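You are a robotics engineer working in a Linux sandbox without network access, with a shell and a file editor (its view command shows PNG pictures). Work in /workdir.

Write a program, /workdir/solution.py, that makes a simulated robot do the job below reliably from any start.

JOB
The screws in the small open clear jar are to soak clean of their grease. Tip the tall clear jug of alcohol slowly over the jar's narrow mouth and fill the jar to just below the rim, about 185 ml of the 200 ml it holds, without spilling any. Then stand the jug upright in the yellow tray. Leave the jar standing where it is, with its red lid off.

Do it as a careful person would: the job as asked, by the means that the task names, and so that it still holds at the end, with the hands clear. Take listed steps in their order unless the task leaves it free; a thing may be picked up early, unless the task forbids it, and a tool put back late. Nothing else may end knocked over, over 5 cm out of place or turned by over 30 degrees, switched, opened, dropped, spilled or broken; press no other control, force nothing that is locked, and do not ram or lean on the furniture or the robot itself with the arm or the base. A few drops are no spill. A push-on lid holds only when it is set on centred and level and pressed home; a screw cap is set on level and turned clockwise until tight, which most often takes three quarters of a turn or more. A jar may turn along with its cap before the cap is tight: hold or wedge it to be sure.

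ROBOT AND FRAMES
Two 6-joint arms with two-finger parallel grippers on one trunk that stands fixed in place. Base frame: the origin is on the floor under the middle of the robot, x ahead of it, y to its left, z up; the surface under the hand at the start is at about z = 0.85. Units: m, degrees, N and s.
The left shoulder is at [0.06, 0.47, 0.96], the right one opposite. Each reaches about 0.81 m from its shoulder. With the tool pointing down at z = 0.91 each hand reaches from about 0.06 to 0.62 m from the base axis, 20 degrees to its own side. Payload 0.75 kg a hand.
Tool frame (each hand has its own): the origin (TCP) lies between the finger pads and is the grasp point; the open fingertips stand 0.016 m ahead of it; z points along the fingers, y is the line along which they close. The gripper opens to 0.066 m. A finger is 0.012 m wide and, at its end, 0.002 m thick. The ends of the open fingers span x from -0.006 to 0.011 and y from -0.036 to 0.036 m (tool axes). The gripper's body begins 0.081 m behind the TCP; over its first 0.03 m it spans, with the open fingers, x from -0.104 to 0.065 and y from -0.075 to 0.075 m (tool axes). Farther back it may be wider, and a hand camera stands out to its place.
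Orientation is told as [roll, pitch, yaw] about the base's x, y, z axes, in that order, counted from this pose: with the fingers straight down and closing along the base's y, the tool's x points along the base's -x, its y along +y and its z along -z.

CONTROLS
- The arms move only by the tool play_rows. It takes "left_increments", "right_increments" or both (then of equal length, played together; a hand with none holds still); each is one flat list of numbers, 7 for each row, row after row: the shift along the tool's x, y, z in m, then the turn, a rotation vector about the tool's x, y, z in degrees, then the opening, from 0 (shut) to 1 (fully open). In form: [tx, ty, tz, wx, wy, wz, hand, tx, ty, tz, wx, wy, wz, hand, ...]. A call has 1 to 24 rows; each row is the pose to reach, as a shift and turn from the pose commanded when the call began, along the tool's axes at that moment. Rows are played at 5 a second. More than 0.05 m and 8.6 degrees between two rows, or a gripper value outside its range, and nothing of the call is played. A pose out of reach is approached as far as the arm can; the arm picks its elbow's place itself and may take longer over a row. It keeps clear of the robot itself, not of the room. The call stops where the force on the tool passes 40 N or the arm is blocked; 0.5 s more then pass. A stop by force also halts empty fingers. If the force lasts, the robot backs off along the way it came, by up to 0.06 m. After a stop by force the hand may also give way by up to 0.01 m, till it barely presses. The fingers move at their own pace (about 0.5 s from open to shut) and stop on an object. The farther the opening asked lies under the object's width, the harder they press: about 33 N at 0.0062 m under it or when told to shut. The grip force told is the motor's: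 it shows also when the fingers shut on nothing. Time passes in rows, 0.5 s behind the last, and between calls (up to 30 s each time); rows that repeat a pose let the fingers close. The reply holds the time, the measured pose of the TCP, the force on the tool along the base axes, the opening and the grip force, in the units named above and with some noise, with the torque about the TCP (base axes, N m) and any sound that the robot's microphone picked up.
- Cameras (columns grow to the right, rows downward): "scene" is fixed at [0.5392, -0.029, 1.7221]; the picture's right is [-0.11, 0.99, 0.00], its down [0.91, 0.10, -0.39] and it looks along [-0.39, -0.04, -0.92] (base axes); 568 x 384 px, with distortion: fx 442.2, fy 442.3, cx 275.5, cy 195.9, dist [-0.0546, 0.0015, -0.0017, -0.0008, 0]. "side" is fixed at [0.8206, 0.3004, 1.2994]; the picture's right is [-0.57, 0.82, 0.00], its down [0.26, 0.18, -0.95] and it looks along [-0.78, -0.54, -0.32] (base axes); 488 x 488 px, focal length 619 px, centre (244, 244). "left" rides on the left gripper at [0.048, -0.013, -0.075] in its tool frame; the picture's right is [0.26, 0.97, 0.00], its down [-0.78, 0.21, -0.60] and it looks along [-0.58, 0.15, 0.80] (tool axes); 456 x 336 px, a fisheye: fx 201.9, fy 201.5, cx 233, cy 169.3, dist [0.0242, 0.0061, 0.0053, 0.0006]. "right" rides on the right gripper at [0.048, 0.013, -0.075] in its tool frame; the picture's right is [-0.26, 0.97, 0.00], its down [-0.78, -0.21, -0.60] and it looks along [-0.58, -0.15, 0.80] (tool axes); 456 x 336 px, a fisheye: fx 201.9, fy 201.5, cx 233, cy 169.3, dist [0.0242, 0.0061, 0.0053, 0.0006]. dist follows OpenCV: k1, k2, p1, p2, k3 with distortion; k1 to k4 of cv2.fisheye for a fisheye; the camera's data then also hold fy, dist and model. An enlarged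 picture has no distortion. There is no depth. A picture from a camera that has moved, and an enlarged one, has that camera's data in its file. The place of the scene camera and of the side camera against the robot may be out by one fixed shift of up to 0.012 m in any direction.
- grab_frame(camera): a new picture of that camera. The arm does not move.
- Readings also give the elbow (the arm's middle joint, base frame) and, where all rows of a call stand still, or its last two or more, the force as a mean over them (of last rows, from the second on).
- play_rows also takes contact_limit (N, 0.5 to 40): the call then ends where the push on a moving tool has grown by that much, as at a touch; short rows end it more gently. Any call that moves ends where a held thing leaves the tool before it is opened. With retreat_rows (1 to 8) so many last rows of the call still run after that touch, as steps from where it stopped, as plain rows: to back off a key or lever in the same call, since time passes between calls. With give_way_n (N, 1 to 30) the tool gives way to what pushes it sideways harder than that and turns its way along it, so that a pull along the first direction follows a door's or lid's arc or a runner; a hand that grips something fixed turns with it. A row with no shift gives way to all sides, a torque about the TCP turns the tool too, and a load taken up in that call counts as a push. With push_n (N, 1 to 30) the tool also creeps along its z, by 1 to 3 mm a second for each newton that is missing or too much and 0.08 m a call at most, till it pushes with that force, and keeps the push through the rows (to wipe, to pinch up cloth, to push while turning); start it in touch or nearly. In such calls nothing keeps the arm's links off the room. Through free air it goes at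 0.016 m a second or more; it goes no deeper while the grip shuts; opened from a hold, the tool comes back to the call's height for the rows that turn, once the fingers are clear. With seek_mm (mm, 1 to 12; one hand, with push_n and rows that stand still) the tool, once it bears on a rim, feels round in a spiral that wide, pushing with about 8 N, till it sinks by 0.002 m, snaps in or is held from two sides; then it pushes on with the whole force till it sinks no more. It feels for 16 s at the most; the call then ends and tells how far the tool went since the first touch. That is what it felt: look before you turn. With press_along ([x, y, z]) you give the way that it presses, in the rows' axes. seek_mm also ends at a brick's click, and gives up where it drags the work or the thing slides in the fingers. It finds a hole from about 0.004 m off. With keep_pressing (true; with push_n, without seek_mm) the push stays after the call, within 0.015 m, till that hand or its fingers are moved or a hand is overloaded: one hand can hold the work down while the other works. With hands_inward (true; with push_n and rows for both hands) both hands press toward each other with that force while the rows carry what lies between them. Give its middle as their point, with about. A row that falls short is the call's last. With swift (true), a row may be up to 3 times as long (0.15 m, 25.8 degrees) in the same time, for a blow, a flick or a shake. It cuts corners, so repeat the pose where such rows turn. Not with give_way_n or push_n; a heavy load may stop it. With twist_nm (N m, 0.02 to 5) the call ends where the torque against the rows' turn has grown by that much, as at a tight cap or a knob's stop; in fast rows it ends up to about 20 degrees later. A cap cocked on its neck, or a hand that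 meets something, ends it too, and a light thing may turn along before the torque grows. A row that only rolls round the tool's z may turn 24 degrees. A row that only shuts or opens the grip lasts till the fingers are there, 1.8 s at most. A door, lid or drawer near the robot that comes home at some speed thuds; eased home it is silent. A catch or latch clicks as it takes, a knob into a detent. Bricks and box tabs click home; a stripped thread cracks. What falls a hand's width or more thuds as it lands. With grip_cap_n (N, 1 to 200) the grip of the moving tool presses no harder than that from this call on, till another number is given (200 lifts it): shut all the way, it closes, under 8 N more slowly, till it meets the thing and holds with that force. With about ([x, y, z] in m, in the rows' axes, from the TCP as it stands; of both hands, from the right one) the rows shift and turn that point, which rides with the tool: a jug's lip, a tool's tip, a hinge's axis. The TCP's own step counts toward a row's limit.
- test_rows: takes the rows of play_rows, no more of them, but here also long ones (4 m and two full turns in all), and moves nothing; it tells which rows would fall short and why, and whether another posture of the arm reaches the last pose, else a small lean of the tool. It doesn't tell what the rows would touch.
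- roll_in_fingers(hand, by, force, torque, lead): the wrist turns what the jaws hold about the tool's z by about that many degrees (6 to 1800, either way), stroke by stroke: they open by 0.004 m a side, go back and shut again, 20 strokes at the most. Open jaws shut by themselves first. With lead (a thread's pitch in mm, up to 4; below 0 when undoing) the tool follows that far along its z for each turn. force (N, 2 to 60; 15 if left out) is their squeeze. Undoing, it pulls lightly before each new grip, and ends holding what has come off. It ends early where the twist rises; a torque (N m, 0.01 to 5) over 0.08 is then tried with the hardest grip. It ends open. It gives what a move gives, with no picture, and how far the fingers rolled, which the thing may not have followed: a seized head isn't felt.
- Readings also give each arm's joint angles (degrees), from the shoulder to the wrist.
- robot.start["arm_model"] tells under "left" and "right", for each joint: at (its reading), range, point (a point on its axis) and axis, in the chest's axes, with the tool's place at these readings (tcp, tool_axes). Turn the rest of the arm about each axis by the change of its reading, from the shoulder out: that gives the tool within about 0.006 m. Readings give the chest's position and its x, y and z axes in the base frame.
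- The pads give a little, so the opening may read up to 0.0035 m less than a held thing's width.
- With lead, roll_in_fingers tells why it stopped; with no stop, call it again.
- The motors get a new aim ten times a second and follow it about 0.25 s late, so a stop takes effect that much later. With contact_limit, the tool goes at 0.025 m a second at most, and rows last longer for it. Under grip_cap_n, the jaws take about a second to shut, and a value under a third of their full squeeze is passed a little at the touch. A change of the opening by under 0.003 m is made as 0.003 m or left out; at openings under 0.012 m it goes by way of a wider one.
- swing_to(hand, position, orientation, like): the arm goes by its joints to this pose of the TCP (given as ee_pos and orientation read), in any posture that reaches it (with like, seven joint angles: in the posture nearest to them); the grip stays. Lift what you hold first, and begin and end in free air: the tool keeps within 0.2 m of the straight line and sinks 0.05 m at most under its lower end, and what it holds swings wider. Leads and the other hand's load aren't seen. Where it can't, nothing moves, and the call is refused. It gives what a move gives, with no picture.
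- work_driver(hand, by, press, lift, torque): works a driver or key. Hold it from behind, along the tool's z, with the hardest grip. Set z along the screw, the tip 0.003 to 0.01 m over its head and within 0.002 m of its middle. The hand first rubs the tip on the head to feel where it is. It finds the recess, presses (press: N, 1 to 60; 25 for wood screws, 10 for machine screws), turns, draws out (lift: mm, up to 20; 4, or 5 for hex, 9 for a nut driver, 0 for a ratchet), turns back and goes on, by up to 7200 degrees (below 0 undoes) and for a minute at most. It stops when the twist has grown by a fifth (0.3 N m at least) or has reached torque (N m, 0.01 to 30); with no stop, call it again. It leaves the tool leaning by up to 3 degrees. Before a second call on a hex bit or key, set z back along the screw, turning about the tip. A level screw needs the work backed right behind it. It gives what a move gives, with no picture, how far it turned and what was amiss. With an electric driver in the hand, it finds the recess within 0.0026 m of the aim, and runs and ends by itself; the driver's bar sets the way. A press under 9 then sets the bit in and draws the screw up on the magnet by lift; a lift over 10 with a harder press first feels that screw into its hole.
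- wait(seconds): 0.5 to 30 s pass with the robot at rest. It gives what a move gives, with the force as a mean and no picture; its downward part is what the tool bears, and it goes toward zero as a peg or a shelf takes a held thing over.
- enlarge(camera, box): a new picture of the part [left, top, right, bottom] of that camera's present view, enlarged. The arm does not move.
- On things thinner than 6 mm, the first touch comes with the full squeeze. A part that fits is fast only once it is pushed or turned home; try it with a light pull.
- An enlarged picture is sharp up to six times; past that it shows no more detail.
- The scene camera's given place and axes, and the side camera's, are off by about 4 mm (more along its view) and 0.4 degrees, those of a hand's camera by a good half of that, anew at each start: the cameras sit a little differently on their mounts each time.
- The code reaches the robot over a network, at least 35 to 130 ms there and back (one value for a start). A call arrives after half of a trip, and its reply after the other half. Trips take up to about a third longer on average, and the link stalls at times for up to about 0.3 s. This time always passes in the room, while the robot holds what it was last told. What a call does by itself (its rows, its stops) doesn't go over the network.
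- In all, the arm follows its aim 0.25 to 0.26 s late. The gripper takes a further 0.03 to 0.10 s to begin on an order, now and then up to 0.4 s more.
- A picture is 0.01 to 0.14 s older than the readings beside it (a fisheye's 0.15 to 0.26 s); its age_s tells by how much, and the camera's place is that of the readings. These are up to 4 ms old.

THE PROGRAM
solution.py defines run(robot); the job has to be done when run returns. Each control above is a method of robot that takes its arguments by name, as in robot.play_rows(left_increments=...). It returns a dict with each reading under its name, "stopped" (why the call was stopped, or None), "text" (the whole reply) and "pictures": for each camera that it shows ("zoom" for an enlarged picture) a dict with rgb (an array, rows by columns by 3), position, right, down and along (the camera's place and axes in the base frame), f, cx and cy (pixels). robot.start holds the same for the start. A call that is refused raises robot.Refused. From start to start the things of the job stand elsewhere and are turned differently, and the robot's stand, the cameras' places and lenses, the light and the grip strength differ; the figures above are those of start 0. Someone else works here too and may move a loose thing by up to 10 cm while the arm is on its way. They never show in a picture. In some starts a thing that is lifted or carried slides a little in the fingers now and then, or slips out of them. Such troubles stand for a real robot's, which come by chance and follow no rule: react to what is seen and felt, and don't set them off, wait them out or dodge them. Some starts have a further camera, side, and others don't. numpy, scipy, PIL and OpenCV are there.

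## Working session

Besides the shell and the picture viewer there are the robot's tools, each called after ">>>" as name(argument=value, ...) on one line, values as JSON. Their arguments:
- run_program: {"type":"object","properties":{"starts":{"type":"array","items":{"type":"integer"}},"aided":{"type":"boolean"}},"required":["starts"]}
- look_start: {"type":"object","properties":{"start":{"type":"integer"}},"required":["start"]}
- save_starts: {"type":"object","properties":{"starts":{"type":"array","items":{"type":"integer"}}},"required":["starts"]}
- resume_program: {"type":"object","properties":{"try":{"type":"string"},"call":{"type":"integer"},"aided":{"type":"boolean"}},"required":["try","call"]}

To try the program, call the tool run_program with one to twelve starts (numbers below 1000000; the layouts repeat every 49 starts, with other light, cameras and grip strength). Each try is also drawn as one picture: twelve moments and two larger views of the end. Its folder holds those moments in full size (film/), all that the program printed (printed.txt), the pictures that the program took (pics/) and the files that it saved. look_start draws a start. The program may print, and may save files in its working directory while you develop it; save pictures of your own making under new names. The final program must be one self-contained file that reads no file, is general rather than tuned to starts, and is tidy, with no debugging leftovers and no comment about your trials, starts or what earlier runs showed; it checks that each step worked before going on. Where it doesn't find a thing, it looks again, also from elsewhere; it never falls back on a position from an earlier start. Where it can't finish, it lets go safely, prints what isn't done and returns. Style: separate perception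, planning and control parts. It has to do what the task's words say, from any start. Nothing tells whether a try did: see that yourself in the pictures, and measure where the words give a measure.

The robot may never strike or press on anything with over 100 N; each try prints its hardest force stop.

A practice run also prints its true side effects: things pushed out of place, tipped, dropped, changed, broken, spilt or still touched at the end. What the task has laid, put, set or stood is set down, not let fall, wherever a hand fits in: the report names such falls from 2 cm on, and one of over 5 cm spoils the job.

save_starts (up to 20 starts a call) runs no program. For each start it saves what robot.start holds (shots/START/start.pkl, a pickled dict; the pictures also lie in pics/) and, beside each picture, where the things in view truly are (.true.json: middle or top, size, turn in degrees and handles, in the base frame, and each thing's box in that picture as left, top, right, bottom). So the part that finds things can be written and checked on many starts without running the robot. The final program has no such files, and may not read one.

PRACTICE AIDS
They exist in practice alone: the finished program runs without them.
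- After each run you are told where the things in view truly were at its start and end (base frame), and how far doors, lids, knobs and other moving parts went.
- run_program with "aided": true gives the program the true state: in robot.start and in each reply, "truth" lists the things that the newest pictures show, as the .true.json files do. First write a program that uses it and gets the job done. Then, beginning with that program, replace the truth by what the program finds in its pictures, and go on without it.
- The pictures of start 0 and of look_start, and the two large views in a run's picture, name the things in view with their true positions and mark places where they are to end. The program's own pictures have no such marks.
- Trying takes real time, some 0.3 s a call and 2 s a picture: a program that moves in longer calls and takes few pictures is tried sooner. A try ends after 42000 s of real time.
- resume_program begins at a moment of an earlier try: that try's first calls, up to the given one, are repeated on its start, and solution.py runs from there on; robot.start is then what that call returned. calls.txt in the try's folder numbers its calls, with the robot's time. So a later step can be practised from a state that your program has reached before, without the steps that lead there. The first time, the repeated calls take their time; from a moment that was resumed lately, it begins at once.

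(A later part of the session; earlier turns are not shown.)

```bash
cd /workdir && cat src/e_kinematics.py src/f_plan.py
```

```text
# ================================================================ planning: the arms

PARK_JOINTS = np.radians([0, -20, 90, 0, 110, 0])
PLAN_EASE = 10.0
MACHINES_X = 0.71

# Balls (x, y, z, radius) in the tool frame that together enclose a hand, and the radius of a forearm.
HAND_BALLS = np.array([[0, 0.025, -0.005, 0.022], [0, -0.025, -0.005, 0.022], [0, 0.04, -0.05, 0.035],
                       [0, -0.04, -0.05, 0.035], [0, 0.045, -0.105, 0.04], [0, -0.045, -0.105, 0.04],
                       [0.055, 0, -0.085, 0.025], [-0.06, 0, -0.11, 0.035], [-0.11, 0, -0.125, 0.05],
                       [0, 0, -0.16, 0.05]])
FOREARM_R = 0.05
ARM_RADII = np.append(HAND_BALLS[:, 3], [FOREARM_R] * 4)


class Linkage:
    """Closed-form kinematics of one arm, for one pose or many.

    The joints, in radians, are waist, shoulder, elbow, forearm roll, wrist bend and wrist twist.
    """

    def __init__(self, start, name):
        model = start["arm_model"][name]
        points = np.array(model["point"])
        self.name, self.side = name, 1 if name == "left" else -1
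        self.shoulder = np.array(start["chest position"]) + points[1]
        self.upper, self.fore = norm(points[3] - points[1]), norm(points[5] - points[3])
        self.hand = norm(np.array(model["tcp"]) - points[5])
        self.camera = np.array([0.048, -0.013 * self.side, -0.075])

    def wrist(self, T):
        return origin(T) - self.hand * axis_of(T)

    def waist(self, T):
        return azimuth(self.wrist(T) - self.shoulder)

    @staticmethod
    def limbs(waist, shoulder, elbow):
        """The directions of the upper arm, the forearm and the elbow's axis."""
        out = heading(np.degrees(waist))
        upper, fore = (np.sin(a)[..., None] * out + np.cos(a)[..., None] * UP for a in (shoulder, shoulder + elbow))
        return upper, fore, np.cross(UP, out)

    def joints(self, T):
        d = self.wrist(T) - self.shoulder
        waist = np.arctan2(d[..., 1], d[..., 0])
        elbow = np.arccos(np.clip((dot(d, d) - self.upper ** 2 - self.fore ** 2) / (2 * self.upper * self.fore), -1, 1))
        shoulder = np.arccos(unit(d)[..., 2]) - np.arctan2(self.fore * np.sin(elbow),
                                                           self.upper + self.fore * np.cos(elbow))
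        _, fore, across = self.limbs(waist, shoulder, elbow)
        y, z = T[..., :3, 1], axis_of(T)
        hinge = unit(np.cross(fore, z))
        return np.stack([waist, shoulder, elbow, np.arctan2(dot(np.cross(across, hinge), fore), dot(across, hinge)),
                         np.arccos(np.clip(dot(fore, z), -1, 1)),
                         np.arctan2(dot(np.cross(hinge, y), z), dot(hinge, y))], -1)

    def tool(self, q):
        upper, fore, across = self.limbs(q[..., 0], q[..., 1], q[..., 2])
        roll, bend, twist = q[..., 3:4], q[..., 4:5], q[..., 5:6]
        hinge = np.cos(roll) * across + np.sin(roll) * np.cross(fore, across)
        z = np.cos(bend) * fore + np.sin(bend) * np.cross(hinge, fore)
        y = np.cos(twist) * hinge + np.sin(twist) * np.cross(z, hinge)
        return pose(np.stack([np.cross(y, z), y, z], -1),
                    self.shoulder + self.upper * upper + self.fore * fore + self.hand * z)

    def balls(self, T):
        """The centres of the balls that enclose hand and forearm; their radii are ARM_RADII."""
        q = self.joints(T)
        fore = self.limbs(q[..., 0], q[..., 1], q[..., 2])[1]
        back = np.linspace(0, 0.8, 4)[:, None] * self.fore
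        return np.concatenate([apply(T, HAND_BALLS[:, :3]), self.wrist(T)[..., None, :] - back * fore[..., None, :]], -2)

    def ease(self, T):
        """How far a pose stays inside the arm's reach and short of the machines, in degrees or units of 2 mm."""
        waist, shoulder, elbow, roll, bend, twist = np.moveaxis(np.degrees(self.joints(T)), -1, 0)
        slack = self.upper + self.fore - 0.005 - norm(self.wrist(T) - self.shoulder)
        front = (apply(T, HAND_BALLS[:, :3])[..., 0] + HAND_BALLS[:, 3]).max(-1)
        return np.min([500 * slack, 500 * (MACHINES_X + 0.02 - front), 150 - elbow, 2 * (69 - shoulder), shoulder + 50,
                       124 - bend, bend - 8, 160 - abs(roll), 165 - abs(twist), 130 - abs(waist)], 0)

    def by_joints(self, A, B, count=40):
        """The way from one pose to another with all joints moving evenly."""
        return self.tool(np.linspace(self.joints(A), self.joints(B), count))

    def drawn_back(self, T, degrees):
        """A pose raised by swinging the wrist up about the shoulder, which needs no more reach."""
        d = self.wrist(T) - self.shoulder
        return shifted(T, turn(np.cross(d, UP), degrees) @ d - d)


def ball_gap(a, radii_a, b, radii_b):
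    """The least gap between two sets of balls."""
    return (norm(a[..., :, None, :] - b[..., None, :, :]) - radii_a[:, None] - radii_b).min((-1, -2))


# ================================================================ planning: holding and carrying the jug

YAWS = np.arange(-180.0, 180.0, 10.0)
LIFT, FINGERS_CLEAR = 0.05, 0.026
SAFE_FOOT_Z = TABLE_Z + JAR_HEIGHT + 0.022
JUG_BALLS, JUG_BALL_RADII = np.outer([-0.02, -0.06, -0.10], UP), np.full(3, 0.045)


def jug_pose(lip, yaw, tilt, up=UP):
    """The jug with its lip at a point, tipped by tilt towards the direction yaw. Its x axis points at the lip."""
    R = turn_onto(UP, up) @ turn(UP, yaw) @ turn([0, 1, 0], tilt)
    return pose(R, lip - JUG_RIM_R * R[..., :, 0])


def lip_of(jug, up):
    """The lowest point of the tipped jug's rim."""
    return origin(jug) + JUG_RIM_R * unit(dot(axis_of(jug), up) * axis_of(jug) - up)


def jar_gap(jug, jar):
    """The gap between the jug and the jar whose ring is centred at jar."""
    p = apply(inverse(jug), JAR_POINTS + jar)
    beside = norm(p[..., :2]) - JUG_RIM_R - JUG_TAPER * p[..., 2]
    beyond = np.maximum(p[..., 2], -JUG_HEIGHT - p[..., 2])
    outside = np.hypot(np.maximum(beside, 0), np.maximum(beyond, 0))
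    return (outside + np.minimum(np.maximum(beside, beyond), 0)).min(-1)


class Grip:
    """How an arm holds the jug: held is the jug's pose in the tool frame, up is the vertical as that arm reads it."""

    def __init__(self, links, held, up=UP):
        self.links, self.held, self.up = links, held, up

    @classmethod
    def pinch(cls, links, lean, surface=0.054, up=UP):
        """A pinch on the wall as deep as it stays dry, with the jug on the side that the hand's camera sees best.

        Leaning the fingers along the wall gains reach, but holds less steadily.
        """
        depth = float(np.clip(surface - 0.020, 0.018, 0.034 - 0.0003 * lean))
        x, y = links.side * np.array([0, 1.0, 0]), links.side * np.array([1.0, 0, 0])
        R = turn([0, 1, 0], -np.degrees(JUG_TAPER)) @ np.column_stack([x, y, -UP]) @ turn([0, 1, 0], -lean)
        radius = JUG_RIM_R - JUG_WALL / 2 - JUG_TAPER * depth
        pads = 0.004 + 0.4 * depth * np.tan(np.radians(lean))
        return cls(links, inverse(pose(R, [-radius, 0, -depth] - pads * x)), up)

    def depth(self):
        """How far below the rim the fingers hold."""
        return float(-origin(inverse(self.held))[2])

    def tool(self, jug):
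        return jug @ inverse(self.held)

    def balls(self, jug):
        """Centres and radii of balls that enclose the arm and the jug."""
        return (np.concatenate([self.links.balls(self.tool(jug)), apply(jug, JUG_BALLS)], -2),
                np.append(ARM_RADII, JUG_BALL_RADII))

    def stand(self, places):
        """For each place of its rim's centre, the standing jug's pose that this grip reaches best, and the ease."""
        places = np.atleast_2d(places)
        jugs = pose(turn_onto(UP, self.up) @ turn(UP, YAWS), places[:, None])
        tools = self.tool(jugs)
        ease = np.minimum(self.links.ease(tools), self.links.ease(shifted(tools, (self.depth() + FINGERS_CLEAR) * UP)))
        best = (np.minimum(ease, 25) - np.abs(self.links.joints(tools)[..., 5])).argmax(1)
        return jugs[np.arange(len(places)), best], ease[np.arange(len(places)), best]

    def stance(self, jug):
        """The wrist's place with the jug's yaw, tilt and roll."""
        angles = Rotation.from_matrix(turn_onto(self.up, UP) @ jug[:3, :3]).as_euler("ZYX", degrees=True)
        return np.append(self.links.wrist(self.tool(jug)), angles)

    def jug_at(self, stances):
        R = Rotation.from_euler("ZYX", stances[..., 3:].reshape(-1, 3), degrees=True).as_matrix()
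        R = turn_onto(UP, self.up) @ R.reshape(stances.shape[:-1] + (3, 3)) @ self.held[:3, :3].T
        return pose(R, stances[..., :3] + self.links.hand * R[..., :, 2]) @ self.held


def plan_carry(grip, start, goal, jar, other_arm, keep_high=True):
    """Tool poses that take the held jug between two poses clear of the bench, the jar and the other arm, or None.

    The way is the best of many cubic curves. With keep_high it stays, where it can, above the height of the jar,
    which may have been moved.
    """
    a, b = grip.stance(start), grip.stance(goal)
    twists = np.degrees([grip.links.joints(grip.tool(jug))[5] for jug in (start, goal)])
    expected = wrapped(grip.links.waist(grip.tool(goal)) - grip.links.waist(grip.tool(start))) - twists[1] + twists[0]
    b[3] = a[3] + expected + wrapped(b[3] - a[3] - expected)

    random, count = np.random.default_rng(0), 300
    inner = a + np.sort(random.uniform(0, 1, (count, 2, 6)), 1) * (b - a)
    inner[..., :3] = np.linspace(a, b, 4)[1:3, :3] + random.uniform([-1, -1, -0.2], 1, (count, 2, 3)) * \
        np.linspace(0, 0.16, count)[:, None, None]
    inner[0] = np.linspace(a, b, 4)[1:3]
    controls = np.concatenate([np.tile(a, (count, 1, 1)), inner, np.tile(b, (count, 1, 1))], 1)

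    def along(controls, samples):
        s = np.linspace(0, 1, samples)[:, None]
        return grip.jug_at(np.hstack([(1 - s) ** 3, 3 * s * (1 - s) ** 2, 3 * s * s * (1 - s), s ** 3]) @ controls)

    def short_of(values, wanted, slack):
        """By how much each way falls below what is wanted, or below what its ends allow."""
        return np.maximum(min(wanted, values[0, 0] - slack, values[0, -1] - slack) - values.min(1), 0)

    jugs = along(controls, 25)
    foot = apply(jugs, JUG_POINTS)[..., 2].min(-1)
    faults = (short_of(grip.links.ease(grip.tool(jugs)), 4, 0.5) / 500 + short_of(foot, TABLE_Z + 0.045, 0.002) +
              short_of(jar_gap(jugs, jar), 0.03, 0.002) +
              short_of(ball_gap(*grip.balls(jugs), other_arm, ARM_RADII), 0.03, 0.005))
    steps = np.diff(origin(jugs), axis=1)
    cost = norm(steps).sum(1) + 2 * norm(np.diff(steps, axis=1)).sum(1) + 100 * faults
    if keep_high:
        cost += 40 * (norm(steps[..., :2]) * np.maximum(SAFE_FOOT_Z - foot[:, 1:], 0)).sum(1)
    best = cost.argmin()
    return grip.tool(along(controls[best], 80)) if faults[best] < 0.002 else None


# ================================================================ planning: the pour

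STAGE_TILT, LAST_TILT = 28.0, 82.0
WALL_CLEARANCE = 0.003
AIM_AFTER_BRIM, AIM_AHEAD = [3.0, 9.0, 17.0], [0.006, 0.0, -0.006]


def pouring_pose(ring, yaw, tilt, brim, raised=0.0):
    """The jug at a tilt over the jar, its wall just clear of the jar's rim.

    brim is the tilt at which the liquid first reaches the lip. The first thin flow clings to the wall and runs
    back along it, a full flow leaps forward, so the lip starts beyond the mouth's middle and then draws back.
    """
    up, tilt = axis_of(ring), np.asarray(tilt, float)
    ahead = np.interp(tilt - brim, AIM_AFTER_BRIM, AIM_AHEAD)
    slope = np.radians(90 - tilt) - JUG_TAPER
    height = RING_TO_MOUTH + (JAR_NECK_R + ahead) * np.tan(slope) + WALL_CLEARANCE / np.cos(slope) + raised
    lip = origin(ring) + ahead[..., None] * (heading(yaw) @ turn_onto(UP, up).T) + height[..., None] * up
    return jug_pose(lip, yaw, tilt, up)


def approach_pose(ring, yaw, brim):
    """The jug over the jar, not yet pouring, with room for what is not yet known precisely."""
    return pouring_pose(ring, yaw, brim - 7, brim, 0.016)


def stage_pose(grip, jar, yaw):
    """Where the slightly tipped jug waits: above the jar's height and as near to the jar as the arm reaches."""
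    lip = jar - 0.03 * heading(yaw)
    lip[2] = SAFE_FOOT_Z + JUG_HEIGHT * np.cos(np.radians(STAGE_TILT))
    inwards = heading(azimuth(grip.links.shoulder - jar))
    jugs = jug_pose(lip + np.arange(0, 0.2, 0.01)[:, None] * inwards, yaw, STAGE_TILT, grip.up)
    return jugs[(grip.links.ease(grip.tool(jugs)) >= PLAN_EASE).argmax()]


def watching_poses(links, jar, yaw):
    """Tool poses from which the other hand sees the jar's neck and the lip from the side, each with a cost."""
    bearing, distance, pitch = mesh([-130, -115, -100, -85, -70, -55, 55, 70, 85, 100, 115, 130],
                                    [0.23, 0.27, 0.31, 0.35, 0.39], [16, 24, 32]).T
    back = np.cos(np.radians(16)) * heading(yaw + bearing) + np.sin(np.radians(16)) * UP
    y = unit(np.cross(back, UP))
    z = (turn(y, pitch) @ -back[:, :, None])[..., 0]
    R = np.stack([np.cross(y, z), y, z], -1)
    cost = 0.4 * ((np.abs(bearing) - 90) / 30) ** 2 + 4 * (distance - 0.23) + 0.01 * np.abs(pitch - 24)
    return pose(R, jar + 0.015 * UP + distance[:, None] * back - R @ links.camera), cost


def plan_watch(links, grip, jugs, jar, yaw):
    """The best pose for the watching hand while the jug goes through these poses, with its cost; or None."""
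    poses, cost = watching_poses(links, jar, yaw)
    balls, radii = grip.balls(jugs)
    eyes = apply(poses, links.camera)
    sight = np.linspace(jar + 0.01 * UP, eyes, 12, axis=1)
    hand = len(HAND_BALLS)
    usable = ((links.ease(poses) >= PLAN_EASE) &
              (ball_gap(links.balls(poses)[:, None], ARM_RADII, balls, radii).min(1) > 0.035) &
              (ball_gap(sight[:, None], np.zeros(12), balls[:, :hand], radii[:hand]).min(1) > 0.005))
    for i in sorted(np.flatnonzero(usable), key=lambda i: cost[i]):
        way = links.balls(links.by_joints(links.tool(PARK_JOINTS), poses[i], 14))
        if ball_gap(way, ARM_RADII, balls[0], radii).min() > 0.03 and (way[..., 2] - ARM_RADII).min() > TABLE_Z + 0.09:
            return poses[i], cost[i]
    return None


class PourPlan:
    def __init__(self, cost, yaw, stage, watch):
        self.cost, self.yaw, self.stage, self.watch = cost, yaw, stage, watch


def plan_pour(grip, watcher, jar, brim, room, least_ease=PLAN_EASE):
    """The best direction in which to pour with this grip, or None. room(points) tells how free the bench is."""
    ring = standing(jar, grip.up)
    tilts = np.linspace(brim - 3, LAST_TILT, 8)
    options = []
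    for yaw in YAWS:
        jugs = np.concatenate([[approach_pose(ring, yaw, brim)], pouring_pose(ring, yaw, tilts, brim)])
        tools = grip.tool(jugs)
        ease = grip.links.ease(tools).min()
        if ease >= least_ease:
            wrist_rate = np.degrees(np.abs(np.diff(grip.links.joints(tools[1:]), axis=0)).max()) / (tilts[1] - tilts[0])
            crowded = max(0.035 - room(apply(jugs[1], [JUG_FOOT_R, 0, -JUG_HEIGHT])), 0) / 0.035
            options.append((0.04 * max(22 - ease, 0) + 0.5 * max(wrist_rate - 1.3, 0) + 1.2 * crowded, yaw, jugs))
    best = None
    for cost, yaw, jugs in sorted(options, key=lambda option: option[0]):
        if best is None or cost < best.cost:
            stage = stage_pose(grip, jar, yaw)
            watch = plan_watch(watcher, grip, np.concatenate([[stage], jugs[::2]]), jar, yaw)
            if watch and (best is None or cost + watch[1] < best.cost):
                best = PourPlan(cost + watch[1], yaw, stage, watch[0])
    return best


# ================================================================ planning: which hand does what

LEAN_COSTS = {0: 0.0, 10: 0.25, 20: 0.8, 30: 1.8, 38: 3.5}
RELAY_COST = 1.3


class Bench:
    """Where things stand: the centres of the jug's rim and the jar's ring, the tray's pose and the clutter."""

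    def __init__(self, jug, jar, tray, clutter):
        self.jug, self.jar, self.tray, self.clutter = jug, jar, tray, clutter

    def jug_in_tray(self):
        return bool((np.abs(apply(inverse(self.tray), self.jug)[:2]) < TRAY_HALF - JUG_FOOT_R + 0.008).all())

    def free_spots(self):
        """Places (of the jug's rim) on bare bench top where the jug may be stood for a while, each with a cost."""
        spots = mesh(np.arange(0.32, 0.58, 0.015), np.arange(-0.45, 0.46, 0.015), [TABLE_Z + JUG_HEIGHT])
        room = np.minimum(self.clutter.room(spots), norm((spots - self.jar)[:, :2]) - JAR_BODY_R - 0.015)
        free = room > JUG_FOOT_R + 0.016
        return spots[free], 30 * np.maximum(0.072 - room[free], 0)


def tray_spots(tray):
    """Places (of the jug's rim) for the jug standing in the tray, each with a cost."""
    shifts = mesh(np.linspace(-0.04, 0.04, 9), [-0.01, 0, 0.01], [JUG_HEIGHT + TRAY_FLOOR - TRAY_HEIGHT])
    return apply(tray, shifts), 4 * np.abs(shifts[:, 0]) + 30 * np.abs(shifts[:, 1])


def best_stand(grip, spots, costs, least_ease=PLAN_EASE):
    """The jug's pose at the cheapest spot that the grip reaches, or None."""
    if not len(spots):
        return None
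    jugs, ease = grip.stand(spots)
    costs = np.where(ease >= least_ease, costs + 0.02 * np.maximum(20 - ease, 0), np.inf)
    return jugs[costs.argmin()] if np.isfinite(costs.min()) else None


class Leg:
    """One trip of the jug in one hand: whether it pours on the way, and whether it ends in the tray.

    If it does not, spot_costs tells how good each of the bench's free spots is for the legs that follow.
    """

    def __init__(self, cost, name, lean, pours, to_tray, spot_costs):
        self.cost, self.name, self.lean = cost, name, lean
        self.pours, self.to_tray, self.spot_costs = pours, to_tray, spot_costs


def plan_leg(linkages, bench, brim, filled):
    """The first leg of the cheapest way to finish the job, handing the jug over on the bench if need be; or None."""
    spots, spot_costs = bench.free_spots()
    places = np.vstack([bench.jug, spots])
    spot_costs = np.append(np.inf, spot_costs + RELAY_COST)
    in_tray, tray_costs = tray_spots(bench.tray)
    choices, reach, placing, pouring = [], [], [], []
    for links, other in (linkages, linkages[::-1]):
        for lean, lean_cost in LEAN_COSTS.items():
            grip = Grip.pinch(links, lean)
            choices.append((links.name, lean))
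            reach.append(np.where(grip.stand(places)[1] >= PLAN_EASE, 0.0, np.inf))
            placing.append(np.where(grip.stand(in_tray)[1] >= PLAN_EASE, tray_costs, np.inf).min())
            plan = None if filled else plan_pour(grip, other, bench.jar, brim, bench.clutter.room)
            pouring.append(plan.cost + 0.6 * lean_cost if plan else np.inf)
    reach, placing, pouring = np.array(reach), np.array(placing), np.array(pouring)
    taking = reach + 0.4 * np.array([LEAN_COSTS[lean] for _, lean in choices])[:, None]

    to_finish = spot_costs + (taking + placing[:, None]).min(0)
    ending = np.minimum(placing, (reach + to_finish).min(1))
    to_pour = spot_costs + (taking + (pouring + ending)[:, None]).min(0)
    legs = []
    for i, choice in enumerate(choices):
        to_tray = placing[i] <= ending[i]
        legs.append(Leg(taking[i, 0] + ending[i] + (0 if filled else pouring[i]), *choice, not filled, to_tray,
                        to_finish[1:]))
        if not filled:
            legs.append(Leg(taking[i, 0] + (reach[i] + to_pour).min(), *choice, False, False, to_pour[1:]))
    best = min(legs, key=lambda leg: leg.cost)
    return best if np.isfinite(best.cost) else None
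```

```bash
cd /workdir && cat src/g_arm.py exp/dev.py exp/e3.py exp/e4.py tools/lib.py
```

```text
# ---------------------------------------------------------------- control: one arm

ROWS_PER_SECOND, ROWS_PER_CALL = 5, 24
JOINT_PLAY = np.radians([0.2, 1.0, 0.4, 0.35, 0.35, 0.4])


class Arm:
    """Moves one arm along tool poses, leading each joint by what its friction and load hold back."""

    def __init__(self, robot, name):
        self.robot, self.name = robot, name
        self.links = Linkage(robot.start, name)
        self.opening = 1.0
        self.take_reading(robot.start)
        self.command = self.pose.copy()
        self.sag = np.radians([0.0, -0.7, 0.0, 0.0, 0.0, 0.0])
        self.play = JOINT_PLAY.copy()

    def take_reading(self, reply):
        R = Rotation.from_euler("xyz", reply[self.name + "_orientation"], degrees=True).as_matrix()
        self.pose = pose(R @ TOOL_DOWN, reply[self.name + "_ee_pos"])
        self.gap = reply[self.name + "_finger_gap"]
        self.force = np.array(reply[self.name + "_contact_force"])
        self.time = reply["t"]

    def rows(self, commands):
        """The flat list of increments that leads from the present command through these."""
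        back, flat = inverse(self.command), []
        for T in commands:
            D = back @ T
            flat += [*D[:3, 3], *Rotation.from_matrix(D[:3, :3]).as_rotvec(degrees=True), self.opening]
        return [float(x) for x in flat]

    def lead(self, poses):
        """The commands under which the tool should pass through these poses, and each joint's last sense."""
        held = self.links.joints(self.pose)
        offset = np.clip(self.links.joints(self.command) - held, self.sag - self.play, self.sag + self.play)
        commands, sense = [], np.zeros(6)
        for T in poses:
            wanted = self.links.joints(T)
            moving = np.abs(wanted - held) > np.radians(0.06)
            sense = np.where(moving, np.sign(wanted - held), sense)
            aim = np.where(sense != 0, self.sag + sense * self.play, offset)
            offset = offset + np.clip(aim - offset, -np.radians(1.3), np.radians(1.3))
            held = np.where(moving, wanted, held)
            commands.append(self.links.tool(held + offset))
        return commands, sense

    def learn(self, before, sense):
        """Updates each joint's sag from how far it trails its command."""
        now = self.links.joints(self.pose)
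        lag = self.links.joints(self.command) - now
        slid = (np.abs(now - before) > np.radians(0.15)) & (sense != 0)
        self.sag = np.where(slid, lag - sense * self.play, np.clip(self.sag, lag - self.play, lag + self.play))

    def follow(self, poses, **options):
        """Plays one pose a row; returns why the arm stopped short, or None."""
        for first in range(0, len(poses), ROWS_PER_CALL):
            before = self.links.joints(self.pose)
            commands, sense = self.lead(poses[first:first + ROWS_PER_CALL])
            reply = self.robot.play_rows(**{self.name + "_increments": self.rows(commands)}, **options)
            self.take_reading(reply)
            if reply["stopped"]:
                self.command = self.links.tool(self.links.joints(self.pose) + self.sag)
                return reply["stopped"]
            self.command = commands[-1]
            self.learn(before, sense)
        return None

    def move(self, T, speed=0.12, rate=25.0, **options):
        """A straight, eased move."""
        distance, angle = separation(self.pose, T)
        count = max(2, int(np.ceil(1.5 * ROWS_PER_SECOND * max(distance / speed, angle / rate))))
        return self.follow([blend(self.pose, T, s) for s in eased(count)], **options)

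    def grip(self, opening):
        self.opening = opening
        self.take_reading(self.robot.play_rows(**{self.name + "_increments": self.rows([self.command] * 3)}))

    def look(self):
        return View(self.robot.grab_frame(camera=self.name)["pictures"][self.name])


def eased(count):
    return 0.5 - 0.5 * np.cos(np.pi * np.arange(1, count + 1) / count)


import time as _time, pickle as _pickle
np.set_printoptions(precision=4,suppress=True,linewidth=160)
class Logged:
    def __init__(s,robot): s._r=robot;s.start=robot.start;s.Refused=robot.Refused;s.n=0;s.t0=_time.time();s.f=open('timing.txt','w');s.last=robot.start
    def __getattr__(s,k):
        def call(**kw):
            t=_time.time();r=getattr(s._r,k)(**kw);s.n+=1;s.last=r
            s.f.write(f"{s.n} {k} {kw.get('camera','')} t={r.get('t')} real={_time.time()-t:.1f} total={_time.time()-s.t0:.0f}\n");s.f.flush()
            return r
        return call
def thing(r,name):
    for t in r.get('truth',[]):
        if t['name']==name: return t
def mm(v): return np.round(np.asarray(v)*1000,1)
def grasp_pose(c,up,hd,side,lean,depth=0.016):
    t=heading(hd);y=np.cross(UP,t);n=-side*y
    z=-UP*np.cos(np.radians(lean))+t*np.sin(np.radians(lean))
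    R=turn(np.cross(UP,n),2.4)@np.column_stack([np.cross(y,z),y,z]);A=turn_onto(UP,up)
    return pose(A@R,c+A@(n*(0.040-depth*0.042)-UP*depth))
def look_pose(cam,target,name):
    a=unit(np.array(target)-cam);y=unit(np.cross(UP,a));z=turn(y,36)@a
    R=np.column_stack([np.cross(y,z),y,z]);o=np.array([0.048,-0.013 if name=='left' else 0.013,-0.075])
    return pose(R,cam-R@o)
def vcap(th):
    d=np.linspace(0,JUG_DEPTH,200);r=jug_bore(d);a=np.clip((r[0]-d/np.tan(np.radians(th)))/r,-1,1)
    return np.trapezoid(r*r*(np.arccos(a)-a*np.sqrt(1-a*a)),d)*1e6
def tilt_for(V):
    t=np.arange(20,88,0.5);return float(np.interp(-V,[-vcap(a) for a in t],t))
def zoom(robot,cam,v,X,half):
    u=v.project(X);h=half*v.pixels_per_metre(X)
    u=np.clip(u,h,np.array([v.width,v.height])-h)
    return View(robot.enlarge(camera=cam,box=[int(u[0]-h),int(u[1]-h),int(u[0]+h),int(u[1]+h)])['pictures']['zoom'])
def run(robot):
    robot=Logged(robot);s=robot.start
    first=abs(s['pictures']['scene']['position'][0]-0.5392)<1e-3
    RATE=1.5 if first else 3.0
    jug=np.array(thing(s,'alcohol jug')['centre'])+[0,0,0.06];ring=np.array(thing(s,'screw jar')['centre']);ring[2]=0.917
    H=Arm(robot,'right');O=Arm(robot,'left')
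    def say(tag,T):
        print(tag,'t',H.time,'err',mm(H.pose[:3,3]-T[:3,3]),'%.1f'%separation(H.pose,T)[1],'sag',np.round(np.degrees(H.sag),1))
    O.move(look_pose(ring+[0,0.22,0.10],ring,'left'),0.25,40)
    vo=O.look();ro,ao,q=fit_ring(vo,ring,UP,0.04,0.03,0.1);print('obs ring',mm(ro-ring),ao,q)
    z=zoom(robot,'left',vo,ro,0.06);ro,ao,q=fit_ring(z,ro,ao,0.004,0.01,0.1);print('obs ring',mm(ro-ring),ao,q)
    hd=azimuth(jug-H.links.shoulder)
    T=shifted(grasp_pose(jug,UP,hd,-1,30),[0,0,0.06]);H.move(T,0.2,35);say('above',T)
    v=H.look();c,a,q1,q2=fit_jug(v,jug,UP,0.02,0.02);print('jug',mm(c-jug),a,q1,q2)
    d=np.arange(0.02,0.1,0.0005);sc=jug_surface_scores(v,c,a,d);V0=jug_volume(d[sc.argmax()]);print('V0',V0,sc.max())
    up=a
    T=grasp_pose(c,a,hd,-1,30);H.move(T,0.08);say('at',T)
    held=inverse(H.pose)@pose(turn_onto(UP,a),c)
    H.grip(0.0);print('gap',H.gap)
    T=shifted(H.pose,[0,0,0.06]);H.move(T,0.05);say('lift',T)
    v=H.look();J=H.pose@held;c,a,q1,q2=fit_jug(v,J[:3,3],J[:3,2],0.008,0.008);print('in hand',mm(c-J[:3,3]),a,q1,q2,thing(robot.last,'alcohol jug'))
    x=c-H.pose[:3,3];x=unit(x-(x@a)*a);held=inverse(H.pose)@pose(np.column_stack([x,np.cross(a,x),a]),c)
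    A=turn_onto(UP,up);p=A@heading(-25);l=np.cross(up,p)
    def tool(th,f,h):
        R=turn(l,th)@np.column_stack([p,l,up]);L=ring+f*p+(0.0155+h)*up
        return pose(R,L-R[:,0]*JUG_RIM_R)@inverse(held)
    def height(th,f,c=0.005):
        al=np.radians(90-th-2.4);return (0.025+f)*np.tan(al)+c/np.cos(al)
    def state():
        J=H.pose@held;a=J[:3,2];L=J[:3,3]+JUG_RIM_R*unit(-up+(a@up)*a);d=L-ring
        return 'tilt %.1f lip'%angle_between(a,up),mm([d@p,d@l,d@up-0.0155])
    T=tool(0,-0.06,0.145);H.move(shifted(H.pose,[0,0,0.05]),0.08);H.move(T,0.12);say('near',T)
    T=tool(30,-0.045,0.07);H.move(T,0.08,20);say('30',T)
    v=H.look();r,n,q=fit_ring(v,ring,up,0.025,0.025,0.1);print('ring',mm(r-ring),n,q);ring=fit_ring(v,r,up)[0]
    F=0.005;t1=tilt_for(V0)-5;tend=tilt_for(V0-160)+1.5;print('start',t1,'end',tend)
    T=tool(t1-3,F,height(t1-3,F)+0.012);H.move(T,0.06,12);say('over',T)
    v=H.look();r,n,q=fit_ring(v,ring,up,0.006,0.008);print('ring',mm(r-ring),q);ring=r;print(state())
    T=tool(t1,F,height(t1,F));H.move(T,0.03,6);say('low',T)
    v=H.look();r,n,q=fit_ring(v,ring,up);print('ring',mm(r-ring),q);ring=r;print(state())
    zoom(robot,'left',vo,ro,0.06)
    th=t1
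    while th<tend-0.05:
        n=7;nx=min(tend,th+RATE*2.0);P=[tool(a,F,height(a,F)) for a in np.linspace(th,nx,n+1)[1:]];th=nx
        H.follow(P);print(H.time,'aim %.1f'%th,mm(height(th,F)),state())
        zoom(robot,'left',vo,ro,0.06)
    for k in range(3):
        H.take_reading(robot.wait(seconds=1.5));zoom(robot,'left',vo,ro,0.06)
        v=H.look();r,n,q=fit_ring(v,ring,up);print('ring',mm(r-ring),q);ring=r;print(H.time,state(),thing(robot.last,'alcohol jug')['tilt'])
        if k<2:
            P=[tool(a,F,height(a,F)) for a in np.linspace(th,th+1.2,4)[1:]];th+=1.2;H.follow(P)
    H.follow([tool(a,F,height(a,F)) for a in th-12*eased(4)]);print(H.time,state())
    zoom(robot,'left',vo,ro,0.06)
    H.move(tool(0,-0.06,0.145),0.12,40)
    zoom(robot,'left',vo,ro,0.06);zoom(robot,'left',vo,ro,0.04)
    vs=View(s['pictures']['side'])
    if vs.inside(vs.project(ring)): zoom(robot,'side',vs,ring,0.05)
    v=H.look();J=H.pose@held;c,a,q1,q2=fit_jug(v,J[:3,3],J[:3,2],0.008,0.008);print('in hand',mm(c-J[:3,3]),a,J[:3,2],q1,q2)
    sc=jug_surface_scores(v,c,a,d);print('V1',jug_volume(d[sc.argmax()]),sc.max())
def grasp_pose(c,up,hd,side,lean,depth=0.016):
    t=heading(hd);y=np.cross(UP,t);n=-side*y
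    z=-UP*np.cos(np.radians(lean))+t*np.sin(np.radians(lean))
    R=turn(np.cross(UP,n),2.4)@np.column_stack([np.cross(y,z),y,z]);A=turn_onto(UP,up)
    return pose(A@R,c+A@(n*(0.040-depth*0.042)-UP*depth))
def run(robot):
    robot=Logged(robot);s=robot.start
    import os;print(os.getcwd())
    jug=np.array(thing(s,'alcohol jug')['centre'])+[0,0,0.06]
    H=Arm(robot,'right')
    trials=[(0,0.022),(30,0.022),(15,0.022),(0,0.010)]
    k=int(abs(s['pictures']['scene']['position'][0])*1e4)%4;trials=trials[k:]+trials[:k]
    for lean,depth in trials:
        hd=azimuth(jug-H.links.shoulder);H.opening=0.7
        T=shifted(grasp_pose(jug,UP,hd,-1,lean,depth),[0,0,0.06]);H.move(T,0.2,35)
        v=H.look();c,a,q=fit_jug(v,jug,UP,0.02,0.02);up=a
        d=np.arange(0.02,0.1,0.0005);sc=jug_surface_scores(v,c,a,d)
        print('== lean',lean,'depth',depth,'jug',mm(c-jug),a,'q %.2f'%q,'V0 %.0f %.2f'%(jug_volume(d[sc.argmax()]),sc.max()))
        T=grasp_pose(c,a,hd,-1,lean,depth);H.move(T,0.08)
        B=inverse(H.pose);x=unit(c-T[:3,3]);x=unit(x-(x@a)*a);F=B[:3,:3]@np.column_stack([x,np.cross(a,x),a])
        st={'c':apply(B,c),'a':B[:3,:3]@a};c0=st['c'].copy()
        def track(tag):
            v=H.look();c,a,q=track_jug(v,apply(H.pose,st['c']),H.pose[:3,:3]@st['a'],H.pose[:3,3])
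            B=inverse(H.pose);st['c']=apply(B,c);st['a']=B[:3,:3]@a
            print('%-6s'%tag,'centre',mm((st['c']-c0)@F),'axis',np.round(np.degrees(st['a']@F)[:2],1),'q %.2f'%q,'gap',H.gap,'true tilt',thing(robot.last,'alcohol jug')['tilt'],'F',H.force)
        track('open');H.grip(0.3);H.grip(0.0);track('shut')
        ground=H.pose.copy();cg=apply(H.pose,st['c'])
        def tool(th,z):
            a=st['a'];x=unit(st['c']-(st['c']@a)*a);held=pose(np.column_stack([x,np.cross(a,x),a]),st['c'])
            p=turn_onto(UP,up)@heading(hd-90);l=np.cross(up,p);R=turn(l,th)@np.column_stack([p,l,up])
            foot=cg-0.12*up+0.036*p+z*up-p*0.04*np.sin(np.radians(th))
            return pose(R,foot-R[:,0]*0.036+R[:,2]*0.12)@inverse(held)
        H.move(shifted(H.pose,[0,0,0.05]),0.05);track('lift')
        for th in (0,22,34,44):
            H.move(tool(th,0.05),0.08,15);track(str(th))
        H.move(tool(0,0.03),0.08,20);track('back')
        T=tool(0,-0.008);r=H.move(T,0.02,contact_limit=4.0);print('down',r,mm(H.pose[:3,3]-T[:3,3]));track('down')
        H.grip(0.3);H.grip(0.7);H.move(shifted(H.pose,[0,0,0.06]),0.08)
        H.look();t=thing(robot.last,'alcohol jug');print(t,H.time);jug=np.array(t['centre'])+[0,0,0.06]
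import glob,json,sys,pickle,time,os
sys.path.insert(0,'/workdir/tools')
from tile import tile
exec(''.join(open(f).read() for f in sorted(glob.glob('/workdir/src/*.py'))))
np.set_printoptions(precision=4,suppress=True,linewidth=170)
def load(f):
    p=json.load(open(f[:-4]+'.json'));p['rgb']=cv2.imread(f)[:,:,::-1].copy();return View(p)
def draw(v,sets,k=2,box=None,gain=1.0,rad=4):
    im=cv2.resize(np.clip(v.rgb[:,:,::-1]*gain,0,255).astype(np.uint8),None,fx=k,fy=k,interpolation=cv2.INTER_CUBIC)
    cols=[(0,255,0),(255,255,0),(0,255,255),(255,0,255),(255,128,0),(0,128,255)]
    for i,X in enumerate(sets):
        for a,b in (v.project(X) if np.shape(X)[-1]==3 else np.array(X)).reshape(-1,2):
            if abs(a)<5000 and abs(b)<5000: cv2.circle(im,(int(round((a*k-.5)*4)),int(round((b*k-.5)*4))),rad,cols[i%6],-1,cv2.LINE_AA,2)
    if box: im=im[int(box[1]*k):int(box[3]*k),int(box[0]*k):int(box[2]*k)]
    return np.ascontiguousarray(im)
def tool_of(v,name):
    sg=1 if name=='left' else -1
    C=np.array([[0.26*sg,0.97,0],[-0.78,0.21*sg,-0.6],[-0.58,0.15*sg,0.8]]);U,_,V=np.linalg.svd(C);C=U@V
    R=v.axes.T@C;return pose(R,v.position-R@[0.048,-0.013*sg,-0.075])
```

```bash
cd /workdir && ls runs runs/006_start0 runs/006_start0/pics | head -100; cat tools/zooms.py tools/tile.py; cat runs/006_start0/printed.txt; cat my/t9.py my/t8.py
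```

```text
runs:
003_start6
004_start0
005_start0
006_start0
006_start49
007_start15
007_start19
007_start27
007_start31
007_start6
007_start9

runs/006_start0:
calls.txt
film
film.png
pics
printed.txt
solution.py
timing.txt

runs/006_start0/pics:
000_left.json
000_left.png
000_right.json
000_right.png
000_scene.json
000_scene.png
000_side.json
000_side.png
002_left.json
002_left.png
003_zoom.json
003_zoom.png
006_right.json
006_right.png
011_right.json
011_right.png
016_right.json
016_right.png
019_right.json
019_right.png
021_right.json
021_right.png
022_zoom.json
022_zoom.png
024_zoom.json
024_zoom.png
027_zoom.json
027_zoom.png
029_zoom.json
029_zoom.png
031_zoom.json
031_zoom.png
034_zoom.json
034_zoom.png
036_zoom.json
036_zoom.png
038_zoom.json
038_zoom.png
041_zoom.json
041_zoom.png
043_zoom.json
043_zoom.png
045_zoom.json
045_zoom.png
046_right.json
046_right.png
050_zoom.json
050_zoom.png
051_right.json
051_right.png
055_zoom.json
055_zoom.png
056_right.json
056_right.png
058_zoom.json
058_zoom.png
060_zoom.json
060_zoom.png
061_zoom.json
061_zoom.png
062_zoom.json
062_zoom.png
064_right.json
064_right.png
import sys,glob,cv2,os,numpy as np
sys.path.insert(0,'/workdir/tools')
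from tile import tile
fs=[f for d in sys.argv[3:] for f in (sorted(glob.glob(d+'/pics/*zoom.png')) if os.path.isdir(d) else [d])]
ims=[]
for f in fs:
    i=cv2.imread(f)
    if i.shape[1]==456: i=i[::-1,::-1]
    ims.append(np.clip(i*(150/np.percentile(i,80)),0,255).astype(np.uint8))
cv2.imwrite('/workdir/my/a.png',tile(ims,int(sys.argv[1]),int(sys.argv[2]),[os.path.basename(f)[:3] for f in fs]))
import cv2,sys,numpy as np,os
def tile(ims,n,W=None,labels=None):
    if W is None: W=max(i.shape[1] for i in ims)
    ims=[cv2.resize(i,(W,int(round(i.shape[0]*W/i.shape[1]))),interpolation=cv2.INTER_CUBIC if W>i.shape[1] else cv2.INTER_AREA) for i in ims]
    if labels:
        for i,l in zip(ims,labels): cv2.putText(i,str(l),(4,16),0,0.5,(0,255,0),1,cv2.LINE_AA)
    rows=[]
    for r in range(0,len(ims),n):
        g=ims[r:r+n];H=max(i.shape[0] for i in g)
        M=np.zeros((H,n*W,3),np.uint8)
        for k,i in enumerate(g): M[:i.shape[0],k*W:(k+1)*W]=i
        rows.append(M)
    return np.vstack(rows)
if __name__=='__main__':
    out,n,W=sys.argv[1],int(sys.argv[2]),int(sys.argv[3])
    fs=sys.argv[4:]
    cv2.imwrite(out,tile([cv2.imread(f) for f in fs],n,W,[os.path.basename(f)[:-4] for f in fs]))
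obs ring [  8.1 -10.6   1.6] [-0.025   0.0091  0.9996] 0.75
obs ring [ 8.2 -4.   5.9] [-0.007   0.0081  0.9999] 1.0
above t 7.4 err [-1.5 -1.4  0.6] 0.3 sag [ 0.1 -0.3 -0.4 -0.4 -0.   0.2]
jug [2.6 7.9 2.7] [-0.051   0.0199  0.9985] 0.8888888888888888 0.9230769230769231
V0 270.6334299857603 0.49597025
at t 9.6 err [0.9 0.2 1.4] 0.2 sag [ 0.1 -0.3 -0.1 -0.4 -0.2  0.5]
gap 0.005
lift t 13.5 err [  0.1   0.5 -10.5] 1.2 sag [ 0.1 -1.4 -0.2 -0.4 -0.3 -0.1]
in hand [-3.1  1.   6. ] [-0.1425  0.0944  0.9853] 0.5138888888888888 0.9230769230769231 {'name': 'alcohol jug', 'centre': [0.439, -0.111, 0.964], 'size': [0.084, 0.082, 0.12], 'yaw': 135.0, 'tilt': 7, 'foot_top_z': [0.899, 1.029]}
near t 19.1 err [-1.2 -0.8  4.2] 0.7 sag [-0.2 -1.3  0.3  0.3 -1.  -0.1]
30 t 22.1 err [ 4.4 -0.   0.2] 1.0 sag [-0.  -1.1 -0.1  0.7 -0.   0.1]
ring [ 8.  10.3 -1.2] [-0.0613  0.0093  0.9981] 0.7638888888888888
start 46.612318118934404 end 70.79546269097797
over t 24.6 err [-0.3 -0.8 -0.2] 0.3 sag [-0.1 -1.  -0.2  1.  -0.1 -0. ]
ring [-2.3 -1.7 -5.3] 0.6111111111111112
('tilt 43.3 lip', array([ 6.9,  1.9, 53.2]))
low t 26.3 err [0.7 0.8 0.7] 0.3 sag [-0.1 -1.1  0.2  1.1 -0.   0. ]
ring [-2.5 -0.6 -0.4] 0.5416666666666666
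('tilt 46.5 lip', array([ 7.4,  2.5, 33.8]))
28.6 aim 49.6 29.8 ('tilt 49.8 lip', array([ 5.4, -0.8, 29. ]))
30.7 aim 52.6 27.1 ('tilt 52.6 lip', array([ 3.8,  1.8, 28. ]))
32.7 aim 55.6 24.6 ('tilt 55.6 lip', array([ 6.9, -1.4, 25.7]))
34.8 aim 58.6 22.3 ('tilt 58.4 lip', array([ 4.3,  0.4, 22. ]))
36.9 aim 61.6 20.2 ('tilt 61.9 lip', array([ 4.7,  0. , 21.2]))
38.9 aim 64.6 18.2 ('tilt 64.4 lip', array([ 5.4,  0.1, 17. ]))
41.0 aim 67.6 16.2 ('tilt 67.7 lip', array([ 4.8, -0.3, 16. ]))
43.0 aim 70.6 14.4 ('tilt 70.7 lip', array([ 6.1,  0.4, 15.3]))
45.0 aim 70.8 14.3 ('tilt 71.4 lip', array([ 1.6, -1.3,  9.4]))
ring [-3.8 -0.3 -2.4] 0.5694444444444444
47.2 ('tilt 71.5 lip', array([ 4.5,  0.6, 11.5])) 71
ring [-0.4 -0.1  1.5] 0.5833333333333334
50.6 ('tilt 71.9 lip', array([ 6.5,  2. , 13.3])) 72
ring [-0.2  0.3 -1.5] 0.4583333333333333
54.0 ('tilt 73.8 lip', array([ 3.8, -1.5, 12. ])) 74
55.5 ('tilt 61.1 lip', array([ 5.5,  0.5, 18.1]))
in hand [ 0.6 -0.2 -0.3] [-0.049   0.0209  0.9986] [-0.0498  0.0244  0.9985] 0.5277777777777778 0.8846153846153846
V1 92.56193903967909 0.26176384
exec(open('tools/lib.py').read())
class Fake:
    """clutter from the truth"""
    def __init__(s,T):
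        s.B=[(np.array(t['centre']),np.array(t['size'][:2])/2,t['yaw']) for t in T if t['name'] not in('alcohol jug','screw jar') and 0.85<t['centre'][2]<0.9]
    def room(s,p):
        d=np.minimum(p[...,0]-0.22,1.0)
        for c,h,y in s.B:
            q=np.abs((p-c)@turn(UP,y))[...,:2]-h;d=np.minimum(d,norm(np.maximum(q,0)))
        return d
def bench_of(s):
    T={}
    for g in glob.glob(f'shots/{s}/pics/*.true.json'):
        for t in json.load(open(g))['things']:
            if 'centre' in t and 'size' in t and 'yaw' in t: T[(t['name'],tuple(t['centre']))]=t
    L=list(T.values());N={t['name']:t for t in L}
    jug=np.array(N['alcohol jug']['centre'])+[0,0,.06];jar=np.array(N['screw jar']['centre']);jar[2]=.917;tr=N['kitting tray']
    return Bench(jug,jar,pose(turn(UP,tr['yaw']),np.array(tr['centre'])+[0,0,.015]),Fake(L))
start=pickle.load(open('shots/0/start.pkl','rb'));LK={n:Linkage(start,n) for n in('left','right')}
if __name__=='__main__':
  for s in map(int,sys.argv[1:]):
    b=bench_of(s);filled=False;out=[];t0=time.time()
    for k in range(4):
        leg=plan_leg(list(LK.values()),b,52,filled)
        if leg is None: out.append('NONE');break
        g=Grip.pinch(LK[leg.name],leg.lean);o=LK['left' if leg.name=='right' else 'right'];park=o.balls(o.tool(PARK_JOINTS))
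        J,e=g.stand(b.jug);J=shifted(J[0],LIFT*UP);txt=f'{leg.name[0].upper()}{leg.lean} c{leg.cost:.1f}'
        if leg.pours:
            P=plan_pour(g,o,b.jar,52,b.clutter.room);filled=True
            eye=apply(P.watch,o.camera)-b.jar
            w1=plan_carry(g,J,P.stage,b.jar,park);A=approach_pose(standing(b.jar),P.yaw,52)
            w2=plan_carry(g,P.stage,A,b.jar,o.balls(P.watch),False)
            w3=plan_carry(g,pouring_pose(standing(b.jar),P.yaw,60,52,0.015),P.stage,b.jar,o.balls(P.watch),False)
            txt+=f' pour c{P.cost:.1f} yaw-w {wrapped(P.yaw-azimuth(b.jar-g.links.shoulder)):.0f} eye {wrapped(azimuth(eye)-P.yaw):.0f}/{norm(eye):.2f} '+''.join('-' if w is not None else 'X' for w in(w1,w2,w3));J=P.stage
        G=best_stand(g,*tray_spots(b.tray)) if leg.to_tray else best_stand(g,b.free_spots()[0],leg.spot_costs)
        w=plan_carry(g,J,shifted(G,LIFT*UP),b.jar,park)
        txt+=(' tray' if leg.to_tray else ' spot %.2f,%.2f r%.3f'%(*origin(G)[:2],b.clutter.room(origin(G))))+('' if w is not None else ' X')
        out.append(txt);b.jug=origin(G)
        if leg.to_tray: break
    print(s,' | '.join(out),'t %.1f'%(time.time()-t0))
exec(open('tools/lib.py').read())
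cam=sys.argv[1];ims=[]
for s in map(int,sys.argv[2:]):
    f=f'shots/{s}/pics/000_{cam}.png'
    if not os.path.exists(f): continue
    v=load(f);T={}
    for g in glob.glob(f'shots/{s}/pics/*.true.json'):
        for t in json.load(open(g))['things']: T[t['name']]=t
    jug=np.array(T['alcohol jug']['centre'])+[0,0,.06];jar=np.array(T['screw jar']['centre']);jar[2]=.917;tr=T['kitting tray']
    t0=time.time()
    R=[fit_ring(v,standing(c),0.008) for c in jar_candidates(v)]
    J=[fit_jug(v,standing(c),0.02,0.0,0.01) for c in jug_candidates(v)]
    tray,q=find_tray(v);t0=time.time()-t0
    fm=lambda L,true:' '.join(('[%.2f]' if norm(origin(a)[:2]-true[:2])<0.03 else '%.2f')%b for a,b in L)
    print(s,'jar',fm(R,jar),'| jug',fm(J,jug),'| tray %.2f'%q,np.round((origin(tray)-tr['centre']-[0,0,.015])*1000),np.round((azimuth(tray[:3,0])-tr['yaw']+90)%180-90),'t %.1f'%t0)
    if len(ims)<12:
        c=Clutter(v,jug,jar);im=np.clip(from_above(v,v.rgb,0.86),0,255)[:,:,::-1].astype(np.uint8).copy()
        im[c.distance==0]=im[c.distance==0]//2+np.uint8([100,0,100]);im[np.abs(c.distance-0.06)<0.0015]=(0,255,0);ims.append(im[::-1,::-1].copy())
cv2.imwrite('my/a.png',tile(ims,3,600))
```

```bash
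cd /workdir && python tools/zooms.py 5 380 runs/006_start0 && echo ok
```

```text
ok
```

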